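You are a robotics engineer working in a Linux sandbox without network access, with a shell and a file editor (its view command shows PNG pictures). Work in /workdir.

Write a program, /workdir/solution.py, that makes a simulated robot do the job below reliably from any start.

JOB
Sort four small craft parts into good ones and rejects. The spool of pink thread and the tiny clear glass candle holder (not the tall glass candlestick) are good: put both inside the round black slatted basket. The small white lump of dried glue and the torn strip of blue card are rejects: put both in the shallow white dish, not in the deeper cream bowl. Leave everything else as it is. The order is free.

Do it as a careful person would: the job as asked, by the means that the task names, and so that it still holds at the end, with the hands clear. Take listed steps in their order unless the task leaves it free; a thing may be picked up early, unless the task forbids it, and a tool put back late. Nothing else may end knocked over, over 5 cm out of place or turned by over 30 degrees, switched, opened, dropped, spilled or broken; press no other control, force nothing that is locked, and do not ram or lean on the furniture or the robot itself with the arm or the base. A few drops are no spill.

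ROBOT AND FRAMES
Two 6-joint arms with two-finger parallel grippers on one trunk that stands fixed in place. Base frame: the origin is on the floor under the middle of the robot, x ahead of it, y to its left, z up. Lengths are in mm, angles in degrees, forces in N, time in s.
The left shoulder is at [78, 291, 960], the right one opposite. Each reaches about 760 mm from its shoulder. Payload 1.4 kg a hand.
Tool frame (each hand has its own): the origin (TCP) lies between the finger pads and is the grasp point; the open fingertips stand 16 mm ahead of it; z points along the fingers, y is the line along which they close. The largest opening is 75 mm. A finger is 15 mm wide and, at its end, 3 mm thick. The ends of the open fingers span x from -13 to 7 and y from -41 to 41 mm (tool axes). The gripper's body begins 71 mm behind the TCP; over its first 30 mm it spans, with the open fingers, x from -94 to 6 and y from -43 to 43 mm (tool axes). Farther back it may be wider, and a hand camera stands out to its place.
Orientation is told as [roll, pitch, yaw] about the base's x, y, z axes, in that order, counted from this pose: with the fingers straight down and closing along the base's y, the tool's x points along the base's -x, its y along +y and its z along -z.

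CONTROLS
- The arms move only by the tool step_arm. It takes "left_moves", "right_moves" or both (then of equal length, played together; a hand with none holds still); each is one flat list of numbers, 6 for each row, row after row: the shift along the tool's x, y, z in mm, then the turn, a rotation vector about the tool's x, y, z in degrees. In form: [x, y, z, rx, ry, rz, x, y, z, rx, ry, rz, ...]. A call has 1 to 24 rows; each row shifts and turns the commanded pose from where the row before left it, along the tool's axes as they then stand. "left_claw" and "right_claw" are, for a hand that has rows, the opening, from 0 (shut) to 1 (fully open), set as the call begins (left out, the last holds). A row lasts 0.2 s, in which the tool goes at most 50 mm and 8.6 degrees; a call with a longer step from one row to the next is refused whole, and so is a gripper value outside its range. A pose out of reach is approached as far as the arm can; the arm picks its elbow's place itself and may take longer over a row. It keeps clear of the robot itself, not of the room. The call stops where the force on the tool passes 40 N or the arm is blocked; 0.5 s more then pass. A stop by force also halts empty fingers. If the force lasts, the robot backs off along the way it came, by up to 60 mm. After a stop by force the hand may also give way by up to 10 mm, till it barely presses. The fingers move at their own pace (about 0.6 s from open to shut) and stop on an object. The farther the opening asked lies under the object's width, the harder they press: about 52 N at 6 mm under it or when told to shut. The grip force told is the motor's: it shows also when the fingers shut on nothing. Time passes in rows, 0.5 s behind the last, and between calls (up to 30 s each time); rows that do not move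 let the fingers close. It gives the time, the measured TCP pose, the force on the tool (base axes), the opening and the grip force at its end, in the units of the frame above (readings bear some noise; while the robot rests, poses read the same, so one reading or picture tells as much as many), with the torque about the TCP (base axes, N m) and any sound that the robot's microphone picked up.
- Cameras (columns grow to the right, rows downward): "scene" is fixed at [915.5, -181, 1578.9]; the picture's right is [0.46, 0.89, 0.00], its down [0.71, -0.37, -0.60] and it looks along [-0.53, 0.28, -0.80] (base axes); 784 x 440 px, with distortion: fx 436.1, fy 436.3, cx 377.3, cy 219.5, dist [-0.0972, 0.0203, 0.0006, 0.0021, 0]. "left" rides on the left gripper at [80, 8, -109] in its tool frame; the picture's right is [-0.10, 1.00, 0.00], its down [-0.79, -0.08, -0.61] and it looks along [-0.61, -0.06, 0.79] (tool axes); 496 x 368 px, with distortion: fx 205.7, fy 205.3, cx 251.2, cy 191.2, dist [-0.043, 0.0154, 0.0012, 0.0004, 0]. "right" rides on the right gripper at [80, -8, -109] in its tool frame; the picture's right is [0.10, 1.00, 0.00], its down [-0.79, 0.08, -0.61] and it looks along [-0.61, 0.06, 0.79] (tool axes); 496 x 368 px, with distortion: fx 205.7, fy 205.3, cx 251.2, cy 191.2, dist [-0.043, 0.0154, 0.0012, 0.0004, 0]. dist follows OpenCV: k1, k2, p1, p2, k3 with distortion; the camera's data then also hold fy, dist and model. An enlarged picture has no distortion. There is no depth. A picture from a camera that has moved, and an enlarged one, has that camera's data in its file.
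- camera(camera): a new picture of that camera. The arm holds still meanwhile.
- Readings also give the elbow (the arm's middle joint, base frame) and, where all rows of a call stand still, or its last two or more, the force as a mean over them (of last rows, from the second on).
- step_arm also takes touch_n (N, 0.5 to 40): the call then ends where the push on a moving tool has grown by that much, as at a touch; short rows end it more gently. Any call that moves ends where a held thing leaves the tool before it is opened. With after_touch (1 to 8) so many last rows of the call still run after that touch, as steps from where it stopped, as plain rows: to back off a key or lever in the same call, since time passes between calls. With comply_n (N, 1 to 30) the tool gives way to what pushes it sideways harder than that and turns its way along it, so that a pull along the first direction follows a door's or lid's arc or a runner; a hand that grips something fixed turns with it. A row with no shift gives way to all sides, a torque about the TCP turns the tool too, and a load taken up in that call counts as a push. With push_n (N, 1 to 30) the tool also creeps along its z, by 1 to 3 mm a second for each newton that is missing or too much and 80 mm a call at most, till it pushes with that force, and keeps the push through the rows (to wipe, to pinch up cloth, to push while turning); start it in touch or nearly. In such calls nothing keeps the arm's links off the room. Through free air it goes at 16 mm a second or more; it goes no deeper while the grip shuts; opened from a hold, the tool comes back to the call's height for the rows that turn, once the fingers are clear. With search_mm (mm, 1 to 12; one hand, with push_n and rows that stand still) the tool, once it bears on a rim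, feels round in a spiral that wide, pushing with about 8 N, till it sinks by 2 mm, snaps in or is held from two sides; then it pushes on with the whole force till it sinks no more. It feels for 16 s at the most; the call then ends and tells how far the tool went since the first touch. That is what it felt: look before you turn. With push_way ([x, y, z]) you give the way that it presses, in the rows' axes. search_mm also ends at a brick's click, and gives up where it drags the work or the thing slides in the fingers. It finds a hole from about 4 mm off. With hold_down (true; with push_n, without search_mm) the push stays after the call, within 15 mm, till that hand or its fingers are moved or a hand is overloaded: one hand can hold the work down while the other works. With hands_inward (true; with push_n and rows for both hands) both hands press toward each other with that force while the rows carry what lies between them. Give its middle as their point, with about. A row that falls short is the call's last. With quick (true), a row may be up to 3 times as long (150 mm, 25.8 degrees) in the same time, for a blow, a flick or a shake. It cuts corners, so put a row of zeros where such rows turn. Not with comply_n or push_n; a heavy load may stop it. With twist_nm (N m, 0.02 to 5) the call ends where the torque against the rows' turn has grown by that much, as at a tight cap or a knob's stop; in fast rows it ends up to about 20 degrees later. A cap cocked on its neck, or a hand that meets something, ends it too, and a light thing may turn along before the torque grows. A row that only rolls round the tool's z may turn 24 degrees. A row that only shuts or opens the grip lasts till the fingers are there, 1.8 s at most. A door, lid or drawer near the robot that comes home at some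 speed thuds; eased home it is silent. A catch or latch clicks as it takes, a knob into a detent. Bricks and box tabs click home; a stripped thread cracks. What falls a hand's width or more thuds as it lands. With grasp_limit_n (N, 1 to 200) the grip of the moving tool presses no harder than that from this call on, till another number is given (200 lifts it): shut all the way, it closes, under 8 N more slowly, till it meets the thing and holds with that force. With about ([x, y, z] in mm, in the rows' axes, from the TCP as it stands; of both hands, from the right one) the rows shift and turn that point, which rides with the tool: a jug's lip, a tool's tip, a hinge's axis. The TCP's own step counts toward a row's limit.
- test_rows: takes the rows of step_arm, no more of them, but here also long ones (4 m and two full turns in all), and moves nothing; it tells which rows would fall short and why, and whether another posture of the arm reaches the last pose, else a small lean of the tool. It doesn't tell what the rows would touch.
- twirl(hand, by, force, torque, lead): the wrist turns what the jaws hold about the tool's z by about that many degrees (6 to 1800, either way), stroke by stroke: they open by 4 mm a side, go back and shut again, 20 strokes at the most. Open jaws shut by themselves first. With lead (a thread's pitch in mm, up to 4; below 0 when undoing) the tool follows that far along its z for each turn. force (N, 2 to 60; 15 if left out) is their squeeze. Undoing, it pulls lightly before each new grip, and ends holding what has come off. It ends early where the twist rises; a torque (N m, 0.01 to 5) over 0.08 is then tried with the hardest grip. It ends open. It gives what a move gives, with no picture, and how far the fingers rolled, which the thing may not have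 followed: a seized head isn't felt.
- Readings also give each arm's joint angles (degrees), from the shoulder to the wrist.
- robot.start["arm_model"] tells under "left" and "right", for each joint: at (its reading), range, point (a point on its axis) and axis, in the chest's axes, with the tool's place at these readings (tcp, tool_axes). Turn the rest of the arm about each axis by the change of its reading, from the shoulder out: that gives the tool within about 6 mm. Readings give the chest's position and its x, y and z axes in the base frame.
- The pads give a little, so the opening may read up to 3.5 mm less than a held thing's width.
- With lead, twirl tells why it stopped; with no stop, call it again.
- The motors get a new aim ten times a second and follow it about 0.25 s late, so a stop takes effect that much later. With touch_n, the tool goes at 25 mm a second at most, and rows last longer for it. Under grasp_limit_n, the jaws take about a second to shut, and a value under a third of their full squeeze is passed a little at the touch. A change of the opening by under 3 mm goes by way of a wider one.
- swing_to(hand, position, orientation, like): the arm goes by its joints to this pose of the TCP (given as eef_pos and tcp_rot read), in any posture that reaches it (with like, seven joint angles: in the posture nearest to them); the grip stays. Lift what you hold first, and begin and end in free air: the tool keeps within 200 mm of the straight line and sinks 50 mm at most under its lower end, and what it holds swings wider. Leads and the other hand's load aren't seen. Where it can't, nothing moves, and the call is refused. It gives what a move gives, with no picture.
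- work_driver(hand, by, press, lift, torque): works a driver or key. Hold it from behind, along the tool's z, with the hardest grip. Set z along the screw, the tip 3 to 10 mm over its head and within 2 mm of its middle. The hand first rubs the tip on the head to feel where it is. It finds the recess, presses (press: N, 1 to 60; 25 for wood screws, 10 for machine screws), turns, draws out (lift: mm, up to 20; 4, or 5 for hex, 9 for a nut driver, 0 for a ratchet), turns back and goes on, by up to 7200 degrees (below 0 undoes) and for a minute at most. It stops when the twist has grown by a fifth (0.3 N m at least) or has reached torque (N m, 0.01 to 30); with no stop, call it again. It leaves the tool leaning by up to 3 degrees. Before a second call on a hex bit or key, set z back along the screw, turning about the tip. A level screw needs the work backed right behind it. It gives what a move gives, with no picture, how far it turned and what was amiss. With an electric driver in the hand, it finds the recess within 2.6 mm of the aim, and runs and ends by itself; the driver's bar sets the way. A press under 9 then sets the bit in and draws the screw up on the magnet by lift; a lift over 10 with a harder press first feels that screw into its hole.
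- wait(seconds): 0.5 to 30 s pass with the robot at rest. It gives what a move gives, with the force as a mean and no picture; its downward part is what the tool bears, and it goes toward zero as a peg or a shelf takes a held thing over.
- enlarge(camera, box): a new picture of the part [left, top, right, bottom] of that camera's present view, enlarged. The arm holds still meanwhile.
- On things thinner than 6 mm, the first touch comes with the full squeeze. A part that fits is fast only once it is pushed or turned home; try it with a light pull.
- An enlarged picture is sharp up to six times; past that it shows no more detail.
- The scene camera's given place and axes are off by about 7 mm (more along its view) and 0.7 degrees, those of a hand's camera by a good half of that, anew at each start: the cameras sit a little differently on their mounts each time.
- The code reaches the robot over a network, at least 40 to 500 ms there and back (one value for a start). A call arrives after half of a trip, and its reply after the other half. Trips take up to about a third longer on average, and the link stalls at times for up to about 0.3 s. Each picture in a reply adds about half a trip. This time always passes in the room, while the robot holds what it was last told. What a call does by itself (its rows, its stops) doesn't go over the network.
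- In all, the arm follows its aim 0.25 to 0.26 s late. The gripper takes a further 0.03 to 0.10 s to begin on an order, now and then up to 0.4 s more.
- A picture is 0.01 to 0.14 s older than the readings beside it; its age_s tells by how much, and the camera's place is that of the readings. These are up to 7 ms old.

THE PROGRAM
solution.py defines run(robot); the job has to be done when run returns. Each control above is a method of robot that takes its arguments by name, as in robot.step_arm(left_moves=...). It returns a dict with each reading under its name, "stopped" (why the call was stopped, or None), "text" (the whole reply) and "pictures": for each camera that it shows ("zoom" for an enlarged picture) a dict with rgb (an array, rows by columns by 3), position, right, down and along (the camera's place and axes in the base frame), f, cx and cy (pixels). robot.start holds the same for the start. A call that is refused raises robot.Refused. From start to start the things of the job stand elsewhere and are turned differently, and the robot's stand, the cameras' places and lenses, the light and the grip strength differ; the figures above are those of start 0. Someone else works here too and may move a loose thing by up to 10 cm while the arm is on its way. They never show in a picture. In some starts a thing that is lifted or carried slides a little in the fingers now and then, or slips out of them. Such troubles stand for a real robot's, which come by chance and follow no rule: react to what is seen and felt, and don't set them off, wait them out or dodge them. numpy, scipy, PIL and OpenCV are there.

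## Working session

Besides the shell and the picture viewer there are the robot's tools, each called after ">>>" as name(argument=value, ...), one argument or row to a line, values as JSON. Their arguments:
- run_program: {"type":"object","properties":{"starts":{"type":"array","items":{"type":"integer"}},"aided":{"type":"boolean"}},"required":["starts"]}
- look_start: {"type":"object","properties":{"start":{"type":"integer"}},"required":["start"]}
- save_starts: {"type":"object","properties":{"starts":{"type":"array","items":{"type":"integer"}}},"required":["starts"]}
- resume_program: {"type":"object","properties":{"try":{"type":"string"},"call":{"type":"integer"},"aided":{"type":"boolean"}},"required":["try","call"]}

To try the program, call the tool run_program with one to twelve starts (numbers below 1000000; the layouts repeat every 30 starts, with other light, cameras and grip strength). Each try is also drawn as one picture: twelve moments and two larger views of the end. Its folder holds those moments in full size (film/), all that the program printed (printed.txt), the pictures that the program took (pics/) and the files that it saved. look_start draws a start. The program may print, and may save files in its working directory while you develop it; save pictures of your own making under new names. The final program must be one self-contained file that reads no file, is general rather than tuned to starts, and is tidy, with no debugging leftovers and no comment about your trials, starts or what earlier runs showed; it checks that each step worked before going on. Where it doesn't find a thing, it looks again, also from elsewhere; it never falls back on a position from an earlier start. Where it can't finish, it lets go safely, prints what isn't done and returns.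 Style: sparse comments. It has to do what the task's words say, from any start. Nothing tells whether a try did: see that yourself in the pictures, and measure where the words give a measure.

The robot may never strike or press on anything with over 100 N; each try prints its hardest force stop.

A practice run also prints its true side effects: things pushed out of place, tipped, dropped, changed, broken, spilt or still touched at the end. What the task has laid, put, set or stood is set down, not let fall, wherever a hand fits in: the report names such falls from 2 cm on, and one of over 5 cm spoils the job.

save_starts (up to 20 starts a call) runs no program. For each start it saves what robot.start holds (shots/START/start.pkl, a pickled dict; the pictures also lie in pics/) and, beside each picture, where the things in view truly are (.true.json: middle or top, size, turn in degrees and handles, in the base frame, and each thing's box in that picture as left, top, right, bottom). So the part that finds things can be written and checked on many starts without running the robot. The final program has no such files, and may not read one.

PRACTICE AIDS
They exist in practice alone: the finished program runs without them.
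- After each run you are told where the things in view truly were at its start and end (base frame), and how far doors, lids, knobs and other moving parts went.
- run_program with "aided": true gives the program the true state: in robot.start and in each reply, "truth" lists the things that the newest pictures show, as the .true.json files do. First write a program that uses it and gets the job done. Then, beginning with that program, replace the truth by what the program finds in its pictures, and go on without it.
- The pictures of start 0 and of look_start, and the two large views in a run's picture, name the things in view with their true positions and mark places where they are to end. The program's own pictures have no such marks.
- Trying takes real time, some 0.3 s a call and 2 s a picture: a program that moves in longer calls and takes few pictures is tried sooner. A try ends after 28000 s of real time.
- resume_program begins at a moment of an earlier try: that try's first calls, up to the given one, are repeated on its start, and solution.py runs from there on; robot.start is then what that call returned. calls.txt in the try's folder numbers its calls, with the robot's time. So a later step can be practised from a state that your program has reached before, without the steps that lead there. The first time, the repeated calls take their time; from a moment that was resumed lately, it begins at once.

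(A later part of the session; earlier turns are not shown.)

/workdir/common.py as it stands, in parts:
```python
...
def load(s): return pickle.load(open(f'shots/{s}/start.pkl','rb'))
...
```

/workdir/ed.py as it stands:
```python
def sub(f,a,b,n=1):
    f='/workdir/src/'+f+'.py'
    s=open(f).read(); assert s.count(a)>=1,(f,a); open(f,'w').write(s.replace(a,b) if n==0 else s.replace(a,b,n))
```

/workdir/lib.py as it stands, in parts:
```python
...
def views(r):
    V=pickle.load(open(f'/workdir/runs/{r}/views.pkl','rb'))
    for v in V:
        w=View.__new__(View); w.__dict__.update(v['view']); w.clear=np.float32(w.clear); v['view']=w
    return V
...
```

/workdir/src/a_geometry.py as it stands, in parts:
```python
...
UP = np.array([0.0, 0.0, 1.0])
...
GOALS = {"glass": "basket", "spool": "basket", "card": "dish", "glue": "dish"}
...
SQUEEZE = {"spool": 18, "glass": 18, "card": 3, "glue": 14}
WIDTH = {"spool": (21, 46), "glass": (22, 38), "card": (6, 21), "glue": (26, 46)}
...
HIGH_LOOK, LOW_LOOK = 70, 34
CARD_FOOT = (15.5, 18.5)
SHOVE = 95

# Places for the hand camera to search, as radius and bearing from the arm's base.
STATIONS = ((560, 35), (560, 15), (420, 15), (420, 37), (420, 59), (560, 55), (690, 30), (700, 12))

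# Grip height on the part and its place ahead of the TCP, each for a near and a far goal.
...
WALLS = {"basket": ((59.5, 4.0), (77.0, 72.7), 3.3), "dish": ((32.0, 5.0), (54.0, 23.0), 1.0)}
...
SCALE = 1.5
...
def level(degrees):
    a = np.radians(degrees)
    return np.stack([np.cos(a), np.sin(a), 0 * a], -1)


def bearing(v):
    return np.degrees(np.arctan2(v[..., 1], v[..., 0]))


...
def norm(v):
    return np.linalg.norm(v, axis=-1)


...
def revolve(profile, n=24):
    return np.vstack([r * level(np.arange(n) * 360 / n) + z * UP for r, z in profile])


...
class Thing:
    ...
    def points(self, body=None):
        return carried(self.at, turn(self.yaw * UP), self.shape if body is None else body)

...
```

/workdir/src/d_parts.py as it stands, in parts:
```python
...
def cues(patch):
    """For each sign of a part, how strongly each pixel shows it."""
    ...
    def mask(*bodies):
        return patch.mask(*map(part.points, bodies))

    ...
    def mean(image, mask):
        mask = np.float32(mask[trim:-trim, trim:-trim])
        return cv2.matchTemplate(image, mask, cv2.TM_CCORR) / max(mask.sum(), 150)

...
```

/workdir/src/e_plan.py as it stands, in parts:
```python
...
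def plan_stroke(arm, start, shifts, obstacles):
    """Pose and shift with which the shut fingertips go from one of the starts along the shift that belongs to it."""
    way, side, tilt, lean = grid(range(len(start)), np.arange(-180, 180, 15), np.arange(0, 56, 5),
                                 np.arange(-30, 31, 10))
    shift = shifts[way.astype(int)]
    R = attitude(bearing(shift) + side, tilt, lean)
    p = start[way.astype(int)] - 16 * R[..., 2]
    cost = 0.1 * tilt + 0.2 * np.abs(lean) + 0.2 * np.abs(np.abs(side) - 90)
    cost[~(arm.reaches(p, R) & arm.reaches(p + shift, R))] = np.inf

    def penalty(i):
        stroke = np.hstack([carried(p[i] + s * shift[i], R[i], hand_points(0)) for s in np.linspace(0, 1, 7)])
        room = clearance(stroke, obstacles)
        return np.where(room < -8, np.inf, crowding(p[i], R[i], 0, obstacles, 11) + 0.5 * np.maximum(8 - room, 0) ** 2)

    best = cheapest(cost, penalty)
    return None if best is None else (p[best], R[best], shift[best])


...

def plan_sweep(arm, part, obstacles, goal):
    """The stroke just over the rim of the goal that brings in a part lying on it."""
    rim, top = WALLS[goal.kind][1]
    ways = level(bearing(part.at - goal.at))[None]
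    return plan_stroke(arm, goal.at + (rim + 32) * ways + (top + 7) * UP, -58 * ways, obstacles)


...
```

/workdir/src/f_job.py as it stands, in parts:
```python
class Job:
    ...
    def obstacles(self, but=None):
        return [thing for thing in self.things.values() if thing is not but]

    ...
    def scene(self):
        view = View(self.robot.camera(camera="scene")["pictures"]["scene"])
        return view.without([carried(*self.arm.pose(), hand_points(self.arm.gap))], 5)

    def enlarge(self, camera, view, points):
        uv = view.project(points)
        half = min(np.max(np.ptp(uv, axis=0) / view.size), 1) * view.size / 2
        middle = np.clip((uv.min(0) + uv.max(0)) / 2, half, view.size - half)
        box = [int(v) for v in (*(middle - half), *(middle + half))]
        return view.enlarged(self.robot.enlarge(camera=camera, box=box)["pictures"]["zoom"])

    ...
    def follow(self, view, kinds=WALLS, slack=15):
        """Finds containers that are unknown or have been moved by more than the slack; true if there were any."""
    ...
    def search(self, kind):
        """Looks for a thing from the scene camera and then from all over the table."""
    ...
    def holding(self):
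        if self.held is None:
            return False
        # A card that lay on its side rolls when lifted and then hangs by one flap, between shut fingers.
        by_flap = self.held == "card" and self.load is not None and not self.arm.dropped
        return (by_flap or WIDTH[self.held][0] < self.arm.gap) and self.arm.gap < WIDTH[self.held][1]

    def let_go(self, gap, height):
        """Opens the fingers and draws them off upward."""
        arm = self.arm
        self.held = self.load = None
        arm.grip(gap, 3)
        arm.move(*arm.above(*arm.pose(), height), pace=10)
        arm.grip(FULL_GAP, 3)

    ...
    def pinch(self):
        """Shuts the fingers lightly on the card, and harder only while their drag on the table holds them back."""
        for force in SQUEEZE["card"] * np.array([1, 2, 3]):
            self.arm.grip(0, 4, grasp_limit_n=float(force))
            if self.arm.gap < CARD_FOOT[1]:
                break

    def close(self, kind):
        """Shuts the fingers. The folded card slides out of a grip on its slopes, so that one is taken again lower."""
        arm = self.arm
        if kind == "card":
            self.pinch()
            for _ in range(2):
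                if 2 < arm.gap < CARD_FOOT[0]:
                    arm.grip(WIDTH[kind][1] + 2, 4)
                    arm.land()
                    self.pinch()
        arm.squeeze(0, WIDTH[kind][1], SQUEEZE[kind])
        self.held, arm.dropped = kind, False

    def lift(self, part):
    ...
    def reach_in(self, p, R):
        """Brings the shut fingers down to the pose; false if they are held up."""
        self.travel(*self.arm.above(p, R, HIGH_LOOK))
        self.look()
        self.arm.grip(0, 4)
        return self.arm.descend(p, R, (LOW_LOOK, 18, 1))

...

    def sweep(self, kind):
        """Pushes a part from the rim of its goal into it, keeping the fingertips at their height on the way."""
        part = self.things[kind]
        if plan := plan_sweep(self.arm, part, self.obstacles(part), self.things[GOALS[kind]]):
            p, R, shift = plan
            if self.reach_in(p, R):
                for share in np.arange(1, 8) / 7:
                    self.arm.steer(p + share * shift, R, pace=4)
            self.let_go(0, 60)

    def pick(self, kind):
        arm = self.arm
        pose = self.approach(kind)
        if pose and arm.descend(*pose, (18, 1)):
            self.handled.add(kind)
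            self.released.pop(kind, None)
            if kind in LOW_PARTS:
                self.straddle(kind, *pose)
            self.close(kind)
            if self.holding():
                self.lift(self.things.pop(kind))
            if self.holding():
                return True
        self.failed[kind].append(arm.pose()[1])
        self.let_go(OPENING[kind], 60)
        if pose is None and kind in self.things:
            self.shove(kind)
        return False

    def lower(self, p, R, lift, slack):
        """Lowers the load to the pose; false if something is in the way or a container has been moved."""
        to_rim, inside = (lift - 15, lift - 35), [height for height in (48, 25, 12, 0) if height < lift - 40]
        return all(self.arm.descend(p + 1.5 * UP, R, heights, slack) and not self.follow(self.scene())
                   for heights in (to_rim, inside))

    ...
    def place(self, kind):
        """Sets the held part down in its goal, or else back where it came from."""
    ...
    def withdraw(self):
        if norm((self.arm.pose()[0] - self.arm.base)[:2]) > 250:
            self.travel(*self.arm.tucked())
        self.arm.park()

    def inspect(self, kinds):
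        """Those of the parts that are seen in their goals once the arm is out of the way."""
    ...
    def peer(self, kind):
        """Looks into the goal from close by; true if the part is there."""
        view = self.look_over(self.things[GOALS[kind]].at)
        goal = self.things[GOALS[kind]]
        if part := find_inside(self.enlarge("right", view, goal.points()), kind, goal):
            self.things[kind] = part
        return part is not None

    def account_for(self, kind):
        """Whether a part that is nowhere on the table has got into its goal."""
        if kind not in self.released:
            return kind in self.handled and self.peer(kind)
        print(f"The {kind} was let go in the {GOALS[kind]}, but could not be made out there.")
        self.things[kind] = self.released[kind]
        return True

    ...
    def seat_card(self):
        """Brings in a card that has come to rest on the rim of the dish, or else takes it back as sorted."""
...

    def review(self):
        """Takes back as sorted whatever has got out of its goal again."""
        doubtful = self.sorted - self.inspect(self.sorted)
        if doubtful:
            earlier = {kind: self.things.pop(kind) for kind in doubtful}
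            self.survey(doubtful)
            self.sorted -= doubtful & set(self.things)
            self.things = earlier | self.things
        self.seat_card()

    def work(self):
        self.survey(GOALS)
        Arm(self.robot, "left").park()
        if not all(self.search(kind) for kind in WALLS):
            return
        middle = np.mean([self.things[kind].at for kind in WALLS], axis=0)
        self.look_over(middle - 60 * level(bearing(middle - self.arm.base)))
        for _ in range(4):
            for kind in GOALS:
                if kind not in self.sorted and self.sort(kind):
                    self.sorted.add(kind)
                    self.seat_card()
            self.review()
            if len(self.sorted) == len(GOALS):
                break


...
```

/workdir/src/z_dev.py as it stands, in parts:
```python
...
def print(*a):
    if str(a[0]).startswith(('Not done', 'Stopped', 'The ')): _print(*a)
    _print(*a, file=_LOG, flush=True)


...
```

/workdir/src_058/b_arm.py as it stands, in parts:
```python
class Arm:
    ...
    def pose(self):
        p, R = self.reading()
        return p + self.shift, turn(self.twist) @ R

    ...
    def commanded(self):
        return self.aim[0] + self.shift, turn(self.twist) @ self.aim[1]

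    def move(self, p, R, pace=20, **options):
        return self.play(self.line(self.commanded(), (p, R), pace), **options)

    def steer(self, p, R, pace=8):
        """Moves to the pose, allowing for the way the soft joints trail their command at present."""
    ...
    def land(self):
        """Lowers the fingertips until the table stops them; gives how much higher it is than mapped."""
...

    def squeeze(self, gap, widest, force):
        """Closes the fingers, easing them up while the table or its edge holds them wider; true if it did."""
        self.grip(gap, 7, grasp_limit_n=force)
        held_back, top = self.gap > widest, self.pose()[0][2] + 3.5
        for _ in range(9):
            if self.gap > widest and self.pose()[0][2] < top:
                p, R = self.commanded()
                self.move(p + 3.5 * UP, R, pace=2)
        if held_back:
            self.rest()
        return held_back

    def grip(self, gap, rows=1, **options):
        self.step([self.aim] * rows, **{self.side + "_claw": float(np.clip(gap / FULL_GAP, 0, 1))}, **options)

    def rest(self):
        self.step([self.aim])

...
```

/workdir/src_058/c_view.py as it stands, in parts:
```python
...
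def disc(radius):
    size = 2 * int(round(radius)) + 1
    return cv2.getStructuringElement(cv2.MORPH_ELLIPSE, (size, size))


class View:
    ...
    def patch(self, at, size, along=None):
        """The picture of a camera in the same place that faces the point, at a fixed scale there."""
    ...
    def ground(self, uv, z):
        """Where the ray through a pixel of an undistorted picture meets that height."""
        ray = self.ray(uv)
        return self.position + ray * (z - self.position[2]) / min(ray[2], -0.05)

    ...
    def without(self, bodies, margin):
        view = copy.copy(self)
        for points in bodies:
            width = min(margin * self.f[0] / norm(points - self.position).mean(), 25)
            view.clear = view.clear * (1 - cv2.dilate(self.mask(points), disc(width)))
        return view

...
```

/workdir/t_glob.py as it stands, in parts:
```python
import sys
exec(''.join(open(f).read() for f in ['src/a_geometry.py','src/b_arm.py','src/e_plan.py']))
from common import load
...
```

```bash
cd /workdir && for s in 345 346 352; do echo == $s; grep -e PICK -e shut -e landed -e failed -e STOP -e picked -e 'plan t' runs/066_start$s/dev.txt | awk '/PICK/{n++} n>=2 && n<=5' | awk '/plan t/{p=$0;next} /landed/&&p{print p;p=""} {print}' | sed -e 's/cmd \[[^]]*\]//' -e 's/  */ /g' | cut -c1-130; done
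```

```text
== 345
PICK card 89.4 card 0.79 at [493. 39.] yaw 50 err [ 0.9 -0. ] eyaw 0
 plan tilt 15 yaw 2 roll 28 gap 32 r 550 skew 18
 landed #55 tips 1.2 F [-0.6 -1.1 3.6] gap 31.5 0.1 obj(tool) [ 2.6 0.2 15.9] z 754.0 tilt 117
 landed #62 tips 1.3 F [-1.6 -1.8 2.2] gap 23.1 0.1 obj(tool) [ 0.4 -3.3 16.4] z 754.0 tilt 117
 shut #63 tips 5.5 F [5.1 3.6 3.6] gap 0.8 8.3 obj(tool) [-0.2 -3.9 15.9] z 758.0 tilt 158
 shut #64 tips 5.5 F [4.5 3.4 3.9] gap 0.6 7.4 obj(tool) [-0.1 -3.8 15.9] z 758.0 tilt 158
 ! failed #67 tips 56.1 F [-0.6 -1. -1.4] gap 75.0 0.2 obj(tool) [11.9 -4.8 73.1] z 754.0 tilt 117
PICK card 150.8 card 0.67 at [502. 41.] yaw 70 err [0.1 1.4] eyaw 1
 shut #87 tips 73.6 F [-2.4 -2.6 0.4] gap 0.0 0.1 obj(tool) [50.7 49.7 71.2] z 754.0 tilt 117
 plan tilt 36 yaw 29 roll 33 gap 42 r 512 skew 0
 landed #91 tips 0.3 F [-3.6 -2.9 3.2] gap 0.0 0.3 obj(tool) [ 2.8 49.2 15.2] z 754.0 tilt 117
 shut #93 tips 2.3 F [-3.3 -4.1 2.6] gap 0.0 0.1 obj(tool) [ 0.9 36.2 17.2] z 754.0 tilt 117
 ! failed #95 tips 55.1 F [ 0.2 0.4 -2. ] gap 74.5 0.0 obj(tool) [38.2 39.3 58.4] z 754.0 tilt 117
PICK card 213.7 card 0.84 at [537. 109.] yaw 74 err [2. 2.6] eyaw -1
 plan tilt 33 yaw 23 roll 30 gap 42 r 626 skew 0
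 landed #116 tips 1.0 F [-2.1 -1.3 3.2] gap 41.8 0.5 obj(tool) [ 4.4 0.8 14.3] z 754.0 tilt 117
 shut #118 tips 4.5 F [1.5 0.9 4. ] gap 0.0 51.0 obj(tool) [ 6.2 -6.3 12.1] z 758.0 tilt 153
 shut #119 tips 4.5 F [1. 0.2 2.6] gap 0.0 51.1 obj(tool) [ 6.3 -6.3 12. ] z 758.0 tilt 153
 ! failed #122 tips 52.8 F [ 5.2 3.2 -0.5] gap 75.0 0.1 obj(tool) [ 38.9 -13.1 53.2] z 754.0 tilt 117
PICK card 267.3 card 0.77 at [551. 109.] yaw 72 err [2.5 3.6] eyaw -1
 plan tilt 34 yaw 8 roll 20 gap 42 r 636 skew -12
 landed #142 tips 1.3 F [-6.4 -4.6 3. ] gap 42.0 0.1 obj(tool) [ 7.4 1.1 14.8] z 754.0 tilt 117
 shut #144 tips 6.3 F [-0.6 0. 2.4] gap 1.1 2.5 obj(tool) [10.1 -5.4 12.6] z 758.0 tilt 158
 shut #145 tips 6.3 F [-0.9 -1. 3. ] gap 1.1 2.3 obj(tool) [10.2 -5.4 12.5] z 758.0 tilt 158
 ! failed #148 tips 49.7 F [-0.7 -0.1 0.1] gap 74.5 0.2 obj(tool) [40.5 -9.5 54.2] z 754.0 tilt 117
== 346
PICK card 78.8 card 0.96 at [470. 59.] yaw 40 err [ 0.2 -0.4] eyaw 1
 plan tilt 19 yaw -1 roll -3 gap 42 r 545 skew 0
 landed #54 tips 1.2 F [0.3 0.1 4. ] gap 42.1 0.2 obj(tool) [ 0.2 -2.3 15.5] z 754.0 tilt 117
 shut #56 tips 4.1 F [-2. -1.7 4. ] gap 7.0 3.4 obj(tool) [ 3.4 2.1 16.4] z 755.0 tilt 128
 landed #58 tips 1.8 F [2.7 2. 5.3] gap 22.9 0.1 obj(tool) [ 2.7 3.7 15.4] z 754.0 tilt 117
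 shut #59 tips 4.1 F [-0.4 0.4 5.2] gap 7.0 3.7 obj(tool) [ 4.4 3.1 16. ] z 755.0 tilt 128
 landed #61 tips 1.9 F [-2.6 -3.6 4.6] gap 22.9 0.0 obj(tool) [ 3.6 3.9 15.1] z 754.0 tilt 117
 shut #62 tips 5.8 F [-0.2 -1.3 6.6] gap 0.5 15.4 obj(tool) [ 3.9 2.5 14.9] z 758.0 tilt 152
 shut #63 tips 5.8 F [ 0. -0.8 6.7] gap 0.5 15.9 obj(tool) [ 3.5 3.2 15. ] z 758.0 tilt 152
 ! failed #66 tips 50.5 F [-0.6 -1.1 -1.9] gap 74.6 0.0 obj(tool) [19. 15.5 61.9] z 754.0 tilt 117
PICK card 135.3 card 0.96 at [469. 68.] yaw 38 err [ 0.1 -0.4] eyaw 1
 plan tilt 39 yaw -4 roll -5 gap 42 r 549 skew 0
 landed #88 tips 0.8 F [-2.5 -2.7 3.2] gap 41.9 0.1 obj(tool) [ 1.3 -2.5 16.6] z 754.0 tilt 117
 shut #90 tips 2.6 F [-2.7 -1.9 3.4] gap 8.3 4.5 obj(tool) [ 4.2 0.5 15.2] z 755.0 tilt 124
 landed #93 tips 0.7 F [-3.8 -3.6 5.6] gap 23.1 0.1 obj(tool) [ 3.1 1.8 15.2] z 754.0 tilt 117
 shut #94 tips 4.4 F [-1.7 -1.5 5.3] gap 0.5 14.0 obj(tool) [ 4.9 1.9 13.1] z 758.0 tilt 153
 shut #95 tips 4.4 F [-1.7 -1.4 4.3] gap 0.5 14.8 obj(tool) [ 4. 2.1 13.9] z 758.0 tilt 153
 ! failed #98 tips 50.8 F [ 0.2 0.8 -2. ] gap 74.9 0.1 obj(tool) [34.4 14.2 54.5] z 754.0 tilt 117
PICK card 186.4 card 0.94 at [467. 81.] yaw 34 err [-0.3 -0.8] eyaw 0
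 plan tilt 26 yaw -14 roll -27 gap 42 r 556 skew -18
 landed #121 tips -0.2 F [-2.3 -2.4 5.9] gap 41.9 0.0 obj(tool) [-20.9 4.1 27.2] z 754.0 tilt 117
 shut #123 tips 0.1 F [-0.2 0. 3.4] gap 19.0 5.8 obj(tool) [-17.7 5.4 26.2] z 754.0 tilt 117
 shut #124 tips 0.2 F [0.2 0.3 5.6] gap 19.0 5.7 obj(tool) [-17.5 5.3 26.2] z 754.0 tilt 117
 shut #125 tips 0.2 F [-0.2 0.4 5.1] gap 19.0 5.2 obj(tool) [-17.4 5.2 26.1] z 754.0 tilt 117
 shut #126 tips 0.2 F [0.6 0.3 4.9] gap 18.7 4.6 obj(tool) [-17.2 5.1 26.1] z 754.0 tilt 117
 STOP call 128 stopped in row 5 (right hand): the held thing left the tool; the commanded pose is now the measured one
 ! failed #132 tips 55.1 F [-0.7 -1.7 -1.7] gap 74.6 0.2 obj(tool) [ 0.8 6.9 80.1] z 754.0 tilt 117
PICK card 240.1 card 0.96 at [471. 71.] yaw 18 err [ 0.9 -0.4] eyaw 1
 plan tilt 15 yaw -12 roll -38 gap 32 r 553 skew -12
 landed #154 tips 0.3 F [1.7 2.4 3.3] gap 31.7 0.2 obj(tool) [-0.8 -2.2 14.9] z 754.0 tilt 117
 shut #156 tips 0.4 F [-5.9 -6. 2.1] gap 19.2 1.9 obj(tool) [-0.9 -1.5 15.1] z 754.0 tilt 117
 STOP call 157 stopped in row 2 (right hand): the held thing left the tool; the commanded pose is now the measured one
 shut #157 tips 4.3 F [ 0.3 -1.5 3.1] gap 4.7 3.8 obj(tool) [ 1.9 1. 16.2] z 756.0 tilt 140
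 landed #161 tips 0.9 F [3.1 3. 2.9] gap 22.9 0.1 obj(tool) [ 1.2 5. 15. ] z 754.0 tilt 117
 shut #162 tips 4.8 F [-2.5 -1.5 4.1] gap 0.5 20.8 obj(tool) [ 0.4 1.3 15.2] z 758.0 tilt 153
 shut #163 tips 4.8 F [-1.7 -2. 4.2] gap 0.5 20.6 obj(tool) [ 0.4 2.3 15.2] z 758.0 tilt 153
 ! failed #166 tips 50.6 F [-0.4 -1.5 -1.3] gap 74.9 0.1 obj(tool) [15.8 12.3 62.7] z 754.0 tilt 117
== 352
PICK card 78.9 card 0.96 at [525. -7.] yaw 144 err [ 0.9 -0.9] eyaw 0
 plan tilt 10 yaw -11 roll -65 gap 32 r 549 skew 0
 landed #58 tips 0.6 F [-1.5 -1.7 2.5] gap 31.6 0.0 obj(tool) [23.8 -0.9 9.5] z 754.0 tilt 117
 shut #60 tips 2.5 F [6.5 2.8 3.7] gap 9.0 1.5 obj(tool) [23.9 1.9 9.7] z 755.0 tilt 126
 landed #62 tips 0.7 F [6.1 3.5 3.4] gap 23.0 0.3 obj(tool) [23.8 3.1 9.6] z 754.0 tilt 117
 shut #63 tips 3.2 F [1.1 0.4 3.7] gap 0.4 37.0 obj(tool) [23. 4.6 5.3] z 760.0 tilt 158
 shut #64 tips 3.0 F [-0.7 -0.7 4.4] gap 0.4 37.2 obj(tool) [23. 4.4 5.1] z 760.0 tilt 158
 ! failed #67 tips 53.1 F [-3.1 -2.6 -0.5] gap 74.9 0.1 obj(tool) [24.7 44.3 9.3] z 813.0 tilt 160
```

```bash
cd /workdir && ls runs/066_start345/pics | grep png | sed -n 20,45p | tr '\n' ' '; echo; ls runs/066_start352/pics | grep png | sed -n 20,45p | tr '\n' ' '; python3 - <<'E'
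import json,glob,pickle
V=pickle.load(open('/workdir/runs/066_start345/views.pkl','rb'))
print(V[-1]['truth']['torn card scrap'])
E
```

```text
061_right.png 062_zoom.png 066_right.png 067_zoom.png 091_scene.png 092_zoom.png 093_scene.png 094_zoom.png 095_zoom.png 096_zoom.png 104_right.png 105_right.png 106_zoom.png 108_right.png 124_scene.png 125_zoom.png 126_scene.png 127_zoom.png 128_zoom.png 129_zoom.png 133_right.png 134_zoom.png 137_right.png 138_zoom.png 154_scene.png 155_zoom.png 
054_zoom.png 055_zoom.png 056_zoom.png 057_zoom.png 058_zoom.png 059_zoom.png 063_right.png 064_zoom.png 068_right.png 069_zoom.png 090_scene.png 091_zoom.png 092_scene.png 093_zoom.png 094_zoom.png 095_zoom.png 096_zoom.png 097_zoom.png 098_zoom.png 102_right.png 104_right.png 107_right.png 109_right.png 111_right.png 114_right.png 116_right.png {'name': 'torn card scrap', 'centre': [576.0, 83.0, 754.0], 'size': [69.0, 18.0, 18.0], 'yaw': 166.0, 'tilt': 117, 'foot_top_z': [742.0, 766.0]}
```

```bash
cd /workdir && for s in 348 350; do echo == $s; grep -e sweep -e stroke -e MOVED -e NUDGE -e 'inside card' runs/066_start$s/dev.txt | sed -e 's/  */ /g' -e 's/gap [^o]*//' | cut -c1-135 | head -44; done; echo; grep -A22 'landed  #15[34]' runs/066_start342/dev.txt | sed -e 's/  */ /g' | cut -c1-170 | head -16;  grep -B12 'landed  #15[34]' runs/066_start342/dev.txt | grep -e plan -e spot | tail -2
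```

```text
== 348
 inside card card 0.79 at [442. -5.] yaw 104 err [-11.5 23.7] eyaw 25
 inside card card 0.51 at [468. -8.] yaw 64 err [15.4 21. ] eyaw -15
! sweep card 0.51 at [468. -8.] yaw 64 err [15.4 21. ] eyaw -15
 sweep plan (array([-0.7, 58. , 0. ]), array([ 8.9, 6.8, -26.6]))
 stroke #48 tips 26.4 cmd [-0.2 -0.8 -4. ] F [-5.5 -2.8 0.9] obj(tool) [15. 16.6 19.2] z 776.0 tilt 33
 stroke #49 tips 28.7 cmd [ 0.4 -0.9 -3.8] F [-6.1 -4.2 1.2] obj(tool) [15.7 5.8 19.6] z 776.0 tilt 33
 stroke #50 tips 29.2 cmd [-0. -1.2 -4.2] F [-11. -7.4 1.5] obj(tool) [16.6 -2.7 18.5] z 776.0 tilt 33
 NUDGE trinket dish [-1. 0. 0.] yaw 0.0 tilt 0 call 51
 stroke #51 tips 29.4 cmd [-0.5 -0.9 -4.7] F [-5.1 -3. 1.1] obj(tool) [ 16. -11.1 17.2] z 776.0 tilt 32
 MOVED torn card scrap [454.0, -18.0, 776.0] [454.0, -22.0, 774.0] call 52
 stroke #52 tips 27.9 cmd [-0.4 -1. -3.6] F [-11.7 -7.9 0.7] obj(tool) [ 15.4 -23.8 15.6] z 774.0 tilt 28
 stroke #53 tips 29.8 cmd [-0.2 -1.8 -4.6] F [-7. -5.6 -0.4] obj(tool) [ 15.3 -32.9 15.9] z 774.0 tilt 28
 stroke #54 tips 28.7 cmd [ 0.1 -1.9 -4.4] F [-10.5 -7.5 0.5] obj(tool) [ 15. -40.2 13.4] z 774.0 tilt 28
 inside card card 0.39 at [461. -25.] yaw 84 err [7.5 9.1] eyaw -16
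! sweep card 0.39 at [461. -25.] yaw 84 err [7.5 9.1] eyaw -16
 sweep plan (array([ 6.9, 57.6, 0. ]), array([ 5.4, 8.4, -33.1]))
 NUDGE trinket dish [1. 0. 0.] yaw 0.0 tilt 0 call 67
 stroke #67 tips 27.8 cmd [-0.1 3.3 -5.2] F [-6.2 -5. 1.6] obj(tool) [ 4.9 14. 21.8] z 775.0 tilt 28
 MOVED trinket dish [470.0, 47.0, 762.0] [470.0, 53.0, 762.0] call 68
 MOVED torn card scrap [455.0, -22.0, 775.0] [455.0, -13.0, 775.0] call 68
 stroke #68 tips 31.4 cmd [ 1.1 3.9 -7.1] F [-6.3 -5. 1.7] obj(tool) [ 5.4 5.6 23.9] z 775.0 tilt 31
 MOVED trinket dish [470.0, 53.0, 762.0] [471.0, 58.0, 762.0] call 69
 MOVED torn card scrap [455.0, -13.0, 775.0] [457.0, -7.0, 776.0] call 69
 stroke #69 tips 32.4 cmd [ 0.6 5. -10. ] F [-6.8 -5.6 1.7] obj(tool) [ 5.2 7.6 24.3] z 776.0 tilt 32
 MOVED trinket dish [471.0, 58.0, 762.0] [472.0, 65.0, 762.0] call 70
 MOVED torn card scrap [457.0, -7.0, 776.0] [459.0, 1.0, 776.0] call 70
 stroke #70 tips 32.9 cmd [ -0.6 4.8 -13.5] F [-3.2 -3. 4.2] obj(tool) [ 4.8 5.9 24.7] z 776.0 tilt 34
 MOVED trinket dish [472.0, 65.0, 762.0] [471.0, 71.0, 772.0] call 71
 MOVED torn card scrap [459.0, 1.0, 776.0] [457.0, 10.0, 768.0] call 71
 stroke #71 tips 27.1 cmd [ 0.2 2.8 -11.2] F [-5.1 -4.6 2.7] obj(tool) [ 5.6 4.3 26.7] z 768.0 tilt 18
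 NUDGE trinket dish [1. 3. 0.] yaw 1.0 tilt 25 call 72
 stroke #72 tips 27.4 cmd [ 0.3 3.3 -9.2] F [-13.1 -9.8 2.9] obj(tool) [ 6.6 0.7 26.3] z 768.0 tilt 18
 MOVED trinket dish [472.0, 74.0, 772.0] [475.0, 82.0, 762.0] call 73
 MOVED torn card scrap [457.0, 12.0, 768.0] [443.0, 10.0, 754.0] call 73
 stroke #73 tips 24.2 cmd [ 1.3 0.1 -3.9] F [-8.5 -5.3 0.3] obj(tool) [ 19. -16.5 34.1] z 754.0 tilt 117
! not inside card none
 MOVED torn card scrap [441.0, 9.0, 754.0] [437.0, 9.0, 758.0] call 94
 MOVED torn card scrap [438.0, 10.0, 758.0] [440.0, 12.0, 754.0] call 96
! not inside card none
 MOVED torn card scrap [439.0, 11.0, 754.0] [436.0, 11.0, 759.0] call 126
 MOVED torn card scrap [437.0, 11.0, 758.0] [439.0, 12.0, 754.0] call 128
! not inside card none
 MOVED torn card scrap [475.0, 77.0, 767.0] [475.0, 80.0, 762.0] call 171
 inside card card 0.86 at [471. 71.] yaw -4 err [-2.8 2.9] eyaw 0
== 350
 MOVED torn card scrap [476.0, -73.0, 759.0] [428.0, -26.0, 759.0] call 16
! not inside card none
! not inside card none
 inside card card 0.84 at [552. 145.] yaw 46 err [-8.2 10.6] eyaw 21
 inside card card 0.65 at [566. 141.] yaw 28 err [5.3 6.4] eyaw 3
! sweep card 0.65 at [566. 141.] yaw 28 err [5.3 6.4] eyaw 3
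 sweep plan (array([-41.5, -40.5, -0. ]), array([ 54.3, -17.3, -49.1]))
 NUDGE trinket dish [-2. -3. 0.] yaw 0.0 tilt 0 call 121
 MOVED torn card scrap [568.0, 135.0, 777.0] [559.0, 130.0, 776.0] call 121
 stroke #121 tips 11.2 cmd [-2.6 -0.4 1. ] F [ 6.9 5.6 -2. ] obj(tool) [ 5.9 -28.6 -30.7] z 776.0 tilt 15
 NUDGE trinket dish [-2. -2. 0.] yaw 1.0 tilt 0 call 122
 stroke #122 tips 17.6 cmd [0.3 1.6 7.2] F [ 7.6 6.9 -2.2] obj(tool) [ 8.6 -25.6 -20. ] z 776.0 tilt 15
 stroke #123 tips 23.4 cmd [0.8 1.1 7.7] F [ 7.8 7.5 -2.9] obj(tool) [ 10.9 -25.3 -13.6] z 776.0 tilt 15
 stroke #124 tips 24.8 cmd [ 0.5 -1.1 6.8] F [10.3 9.2 -3.1] obj(tool) [ 10.3 -22.3 -7.7] z 776.0 tilt 15
 stroke #125 tips 22.8 cmd [0.5 0.4 7.8] F [ 7.1 6.9 -1.7] obj(tool) [ 9.4 -13.2 -1.7] z 776.0 tilt 15
 stroke #126 tips 24.4 cmd [0.5 0.3 7.3] F [ 6.3 6.2 -2.7] obj(tool) [ 8.2 -10.3 5.1] z 776.0 tilt 15
 stroke #127 tips 25.5 cmd [-0.6 -0.1 5.7] F [ 5.3 5.9 -1.6] obj(tool) [ 8.3 -7.4 11.3] z 775.0 tilt 15
 inside card card 0.81 at [560. 136.] yaw 14 err [9.2 7.7] eyaw 5
! sweep card 0.81 at [560. 136.] yaw 14 err [9.2 7.7] eyaw 5
 sweep plan (array([-38.9, -43. , -0. ]), array([ 55. , -14.2, -46.7]))
 MOVED trinket dish [542.0, 110.0, 762.0] [539.0, 107.0, 762.0] call 141
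 MOVED torn card scrap [556.0, 127.0, 775.0] [553.0, 124.0, 775.0] call 141
 stroke #141 tips 10.5 cmd [-2.2 -3.1 -2.5] F [ 7.6 7.1 -2.8] obj(tool) [ 6.1 -31.2 -33.1] z 775.0 tilt 15
 NUDGE trinket dish [-2. -2. 0.] yaw 1.0 tilt 0 call 142
 stroke #142 tips 14.9 cmd [ 0.5 -1. 6.3] F [ 8.8 7.8 -3.2] obj(tool) [ 8. -28.2 -23.8] z 775.0 tilt 15
 stroke #143 tips 23.8 cmd [ 1.6 -0.7 6.3] F [ 6.4 6.8 -2.1] obj(tool) [ 12.1 -28.5 -15.2] z 775.0 tilt 15
 stroke #144 tips 23.7 cmd [ 2. -0.9 6.5] F [ 6.1 5.7 -2.9] obj(tool) [ 10.8 -23.8 -9.5] z 775.0 tilt 15
 stroke #145 tips 24.4 cmd [ 2. -2. 5.9] F [ 3.5 4.3 -0.9] obj(tool) [ 9.7 -19.8 -3.4] z 775.0 tilt 15
 stroke #146 tips 23.3 cmd [ 2.9 -1.4 6.4] F [ 4. 4.7 -2.3] obj(tool) [ 7.4 -12.8 3.7] z 775.0 tilt 15
 stroke #147 tips 24.3 cmd [ 1.8 -1.7 6. ] F [ 4.7 6.7 -3. ] obj(tool) [ 7.5 -9. 8.8] z 775.0 tilt 15
 inside card card 0.81 at [559. 134.] yaw 14 err [11.1 9.6] eyaw 4

 landed #153 tips 1.8 cmd [-2.6 -1.8 -9.4] F [-0.8 -1.1 2.1] gap 42.0 0.1 obj(tool) [-10.8 -12.9 30.8] z 754.0 tilt 117
 down #154 tips 1.8 cmd [-3.2 -2.7 -9.3] F [-2.1 -0.3 3. ] gap 24.0 0.0 obj(tool) [-10. -15.3 30.3] z 754.0 tilt 117
 MOVED torn card scrap [582.0, 22.0, 754.0] [584.0, 26.0, 755.0] call 155
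 shut #155 tips 4.8 cmd [ -5.9 -4.2 -12.2] F [-2.5 -1.7 3.4] gap 12.4 1.9 obj(tool) [ -9.3 -13.4 32.8] z 755.0 tilt 126
 landed #158 tips 2.1 cmd [ -8.6 -5.5 -17.5] F [-2.5 -0.9 3.6] gap 23.6 0.0 obj(tool) [ -7.7 -12.4 29.3] z 754.0 tilt 117
 down #158 tips 2.1 cmd [ -8.6 -5.5 -17.5] F [-2.5 -0.9 3.6] gap 23.6 0.0 obj(tool) [ -7.7 -12.4 29.3] z 754.0 tilt 117
 MOVED trinket dish [578.0, 87.0, 762.0] [536.0, 128.0, 763.0] call 159
 MOVED torn card scrap [584.0, 25.0, 754.0] [584.0, 39.0, 758.0] call 159
 STOP call 159 stopped in row 3 (right hand): the force on the tool passed its limit at 40 N (the readings are from after the stop); the commanded pose is now the measure
 shut #159 tips 9.6 cmd [0. 0. 0.] F [-5.5 -3.1 2. ] gap 0.8 4.9 obj(tool) [-9.6 -1.4 37.4] z 758.0 tilt 153
 down #159 tips 9.6 cmd [0. 0. 0.] F [-5.5 -3.1 2. ] gap 0.8 4.9 obj(tool) [-9.6 -1.4 37.4] z 758.0 tilt 153
 MOVED trinket dish [536.0, 128.0, 763.0] [524.0, 138.0, 762.0] call 160
 shut #160 tips 9.7 cmd [-0.5 0.7 -0.1] F [-1.7 -0.9 0.8] gap 0.8 4.9 obj(tool) [-9.3 0.3 37.2] z 758.0 tilt 152
 MOVED torn card scrap [583.0, 39.0, 758.0] [581.0, 41.0, 754.0] call 161
 ! failed #163 tips 52.1 cmd [ 6.3 3.9 16.2] F [ 1.2 0.5 -1.7] gap 74.5 0.0 obj(tool) [16.6 -0.6 75.5] z 754.0 tilt 117
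! not inside card none
  spot card 0.65 at [574.  31.] yaw 24 err [-2.9 -0.6] eyaw 3 (close 0.65)
  plan tilt 42 yaw 17 roll 18 gap 42 r 611 skew 30
```

```bash
cd /workdir && cp -r src src_066 && python3 - <<'E'
from ed import sub
sub('a_geometry', '''CARD_FOOT = (15.5, 18.5)
SHOVE = 95
''', '''SHOVE = 95

# Openings at which the fingers meet an upright card: high on its slopes, and at its feet.
CARD_SLOPE, CARD_FOOT = 10.5, (15.5, 18.5)
''')
sub('b_arm', '''    def squeeze(self, gap, widest, force):
        """Closes the fingers, easing them up while the table or its edge holds them wider; true if it did."""
        self.grip(gap, 7, grasp_limit_n=force)
        held_back, top = self.gap > widest, self.pose()[0][2] + 3.5
        for _ in range(9):
            if self.gap > widest and self.pose()[0][2] < top:
                p, R = self.commanded()
                self.move(p + 3.5 * UP, R, pace=2)
        if held_back:
            self.rest()
        return held_back
''', '''    def ease(self, widest=0.0):
        """Takes the fingertips just off the table, or only as far as they need to close to that opening."""
        top = self.pose()[0][2] + 3.5
        for _ in range(9):
            if self.gap > widest and self.pose()[0][2] < top:
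                p, R = self.commanded()
                self.move(p + 3.5 * UP, R, pace=2)
        self.rest()

    def squeeze(self, gap, widest, force):
        """Closes the fingers, easing them up while the table or its edge holds them wider; true if it did."""
        self.grip(gap, 7, grasp_limit_n=force)
        if held_back := self.gap > widest:
            self.ease(widest)
        return held_back
''')
open('src/d_parts.py','a').write('''

def overhang(view, dish):
    """The share of the card that is seen beyond the rim of the dish, and the bearing of that share."""
    rim, top = WALLS["dish"][1]
    middle = dish.at + top * UP
    plan = view.patch(middle, 200, along=-UP)
    blue = cv2.morphologyEx(np.uint8(cues(plan)["blue"] > 0.5), cv2.MORPH_OPEN, disc(1.5 * SCALE))
    _, labels = cv2.connectedComponents(blue)
    within = plan.mask(dish.points(revolve([(rim + 2, top)], 72)))
    if not (blue & within).any():
        return 0.0, 0.0
    card = labels == np.bincount(labels[blue & within > 0]).argmax()
    beyond = np.argwhere(card & (within == 0))[:, ::-1]
    return len(beyond) / card.sum(), bearing(plan.ground(beyond.mean(0), middle[2]) - middle) if len(beyond) else 0.0
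''')
sub('e_plan', '''    cost = 0.1 * tilt + 0.2 * np.abs(lean) + 0.2 * np.abs(np.abs(side) - 90)
''', '''    cost = 0.1 * tilt + 0.2 * np.abs(lean) + 0.2 * np.abs(np.abs(side) - 90) + 0.3 * norm(p + shift - arm.base)
''')
sub('e_plan', '''def plan_sweep(arm, part, obstacles, goal):
    """The stroke just over the rim of the goal that brings in a part lying on it."""
    rim, top = WALLS[goal.kind][1]
    ways = level(bearing(part.at - goal.at))[None]
    return plan_stroke(arm, goal.at + (rim + 32) * ways + (top + 7) * UP, -58 * ways, obstacles)
''', '''def plan_sweep(arm, dish, side, obstacles):
    """The stroke just over the rim of the dish that brings in what lies on it at that bearing."""
    rim, top = WALLS["dish"][1]
    ways = level(side)[None]
    return plan_stroke(arm, dish.at + (rim + 40) * ways + (top + 10) * UP, -64 * ways, obstacles)
''')
sub('f_job', '''        if self.held is None:
            return False
        # A card that lay on its side rolls when lifted and then hangs by one flap, between shut fingers.
        by_flap = self.held == "card" and self.load is not None and not self.arm.dropped
''', '''        if self.held is None:
            return False
        by_flap = self.held == "card" and not self.arm.dropped  # a flap is too thin to show in the opening
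''')
sub('f_job', '''        """Shuts the fingers lightly on the card, and harder only while their drag on the table holds them back."""
        for force in SQUEEZE["card"] * np.array([1, 2, 3]):
            self.arm.grip(0, 4, grasp_limit_n=float(force))
            if self.arm.gap < CARD_FOOT[1]:
                break

    def close(self, kind):
        """Shuts the fingers. The folded card slides out of a grip on its slopes, so that one is taken again lower."""
        arm = self.arm
        if kind == "card":
            self.pinch()
            for _ in range(2):
                if 2 < arm.gap < CARD_FOOT[0]:
                    arm.grip(WIDTH[kind][1] + 2, 4)
                    arm.land()
                    self.pinch()
        arm.squeeze(0, WIDTH[kind][1], SQUEEZE[kind])
        self.held, arm.dropped = kind, False
''', '''        """Closes the fingers lightly on the card, and harder only while their drag on the table holds them back."""
        for force in SQUEEZE["card"] * np.array([1, 2, 3]):
            self.arm.grip(CARD_SLOPE - 1.5, 4, grasp_limit_n=float(force))
            if self.arm.gap < CARD_FOOT[1]:
                break

    def feel_card(self):
        """Finds a hold on the folded card: not its slopes but its feet or, if it lies on its side, the upper flap."""
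        arm, clear = self.arm, WIDTH["card"][1] + 2
        self.pinch()
        for _ in range(2):
            if CARD_SLOPE < arm.gap < CARD_FOOT[0]:
                arm.grip(clear, 4)
                arm.land()
                self.pinch()
        if not CARD_SLOPE < arm.gap < CARD_FOOT[1]:
            arm.grip(clear, 4)
            arm.ease()
            arm.grip(4, 5)
''')
sub('f_job', '''            self.close(kind)
            if self.holding():
''', '''            if kind == "card":
                self.feel_card()
            arm.squeeze(0, WIDTH[kind][1], SQUEEZE[kind])
            self.held, arm.dropped = kind, False
            if self.holding():
''')
sub('f_job', '''    def sweep(self, kind):
        """Pushes a part from the rim of its goal into it, keeping the fingertips at their height on the way."""
        part = self.things[kind]
        if plan := plan_sweep(self.arm, part, self.obstacles(part), self.things[GOALS[kind]]):
            p, R, shift = plan
            if self.reach_in(p, R):
                for share in np.arange(1, 8) / 7:
                    self.arm.steer(p + share * shift, R, pace=4)
            self.let_go(0, 60)
''', '''    def sweep(self, side):
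        """Pushes the card from the rim into the dish, keeping the fingertips at their height on the way."""
        if plan := plan_sweep(self.arm, self.things["dish"], side, self.obstacles(self.things["card"])):
            p, R, shift = plan
            if self.reach_in(p, R):
                self.arm.move(p + 4 * UP, R, pace=4)
                for share in np.arange(1, 9) / 8:
                    self.arm.steer(p + share * shift, R, pace=4)
            self.let_go(0, 60)
''')
s=open('src/f_job.py').read()
a=s.index('    def account_for'); b=s.index('    def review')
s=s[:a]+'''    def seated(self, kind):
        """False for a card that leans on the dish from outside; one that leans on its rim from inside is swept in."""
        for sweeps_left in (2, 1, 0) if kind == "card" else ():
            self.withdraw()
            whole = self.scene()
            self.follow(whole, slack=0)
            dish, whole = self.things["dish"], whole.without([self.things["basket"].points()], 3)
            share, side = overhang(self.enlarge("scene", whole, dish.points(revolve([(100, 24)]))), dish)
            if not (0.05 < share < 0.5 and sweeps_left):
                return share < 0.5
            self.sweep(side)
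        return True

    def account_for(self, kind):
        """Whether a part that is nowhere on the table has got into its goal."""
        if kind not in self.released or kind == "card":
            return kind in self.handled and self.peer(kind) and self.seated(kind)
        print(f"The {kind} was let go in the {GOALS[kind]}, but could not be made out there.")
        self.things[kind] = self.released[kind]
        return True

    def sort(self, kind):
        """Brings one part to its goal; true once it is there."""
        for _ in range(3):
            self.things.pop(kind, None) if kind in self.handled else None
            if not self.search(kind):
                return self.account_for(kind)
            if self.pick(kind):
                self.place(kind)
            self.things.pop(kind, None)
            if (self.inspect([kind]) or kind in self.released and self.peer(kind)) and self.seated(kind):
                return True
        return False

'''+s[b:]
s=s.replace('''            self.things = earlier | self.things
        self.seat_card()
''','''            self.things = earlier | self.things
''').replace('''                    self.sorted.add(kind)
                    self.seat_card()
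''','''                    self.sorted.add(kind)
''')
open('src/f_job.py','w').write(s)
E
grep -n "def seated" -A45 src/f_job.py | head -5
```

```text
369:    def seated(self, kind):
370-        """False for a card that leans on the dish from outside; one that leans on its rim from inside is swept in."""
371-        for sweeps_left in (2, 1, 0) if kind == "card" else ():
372-            self.withdraw()
373-            whole = self.scene()
```

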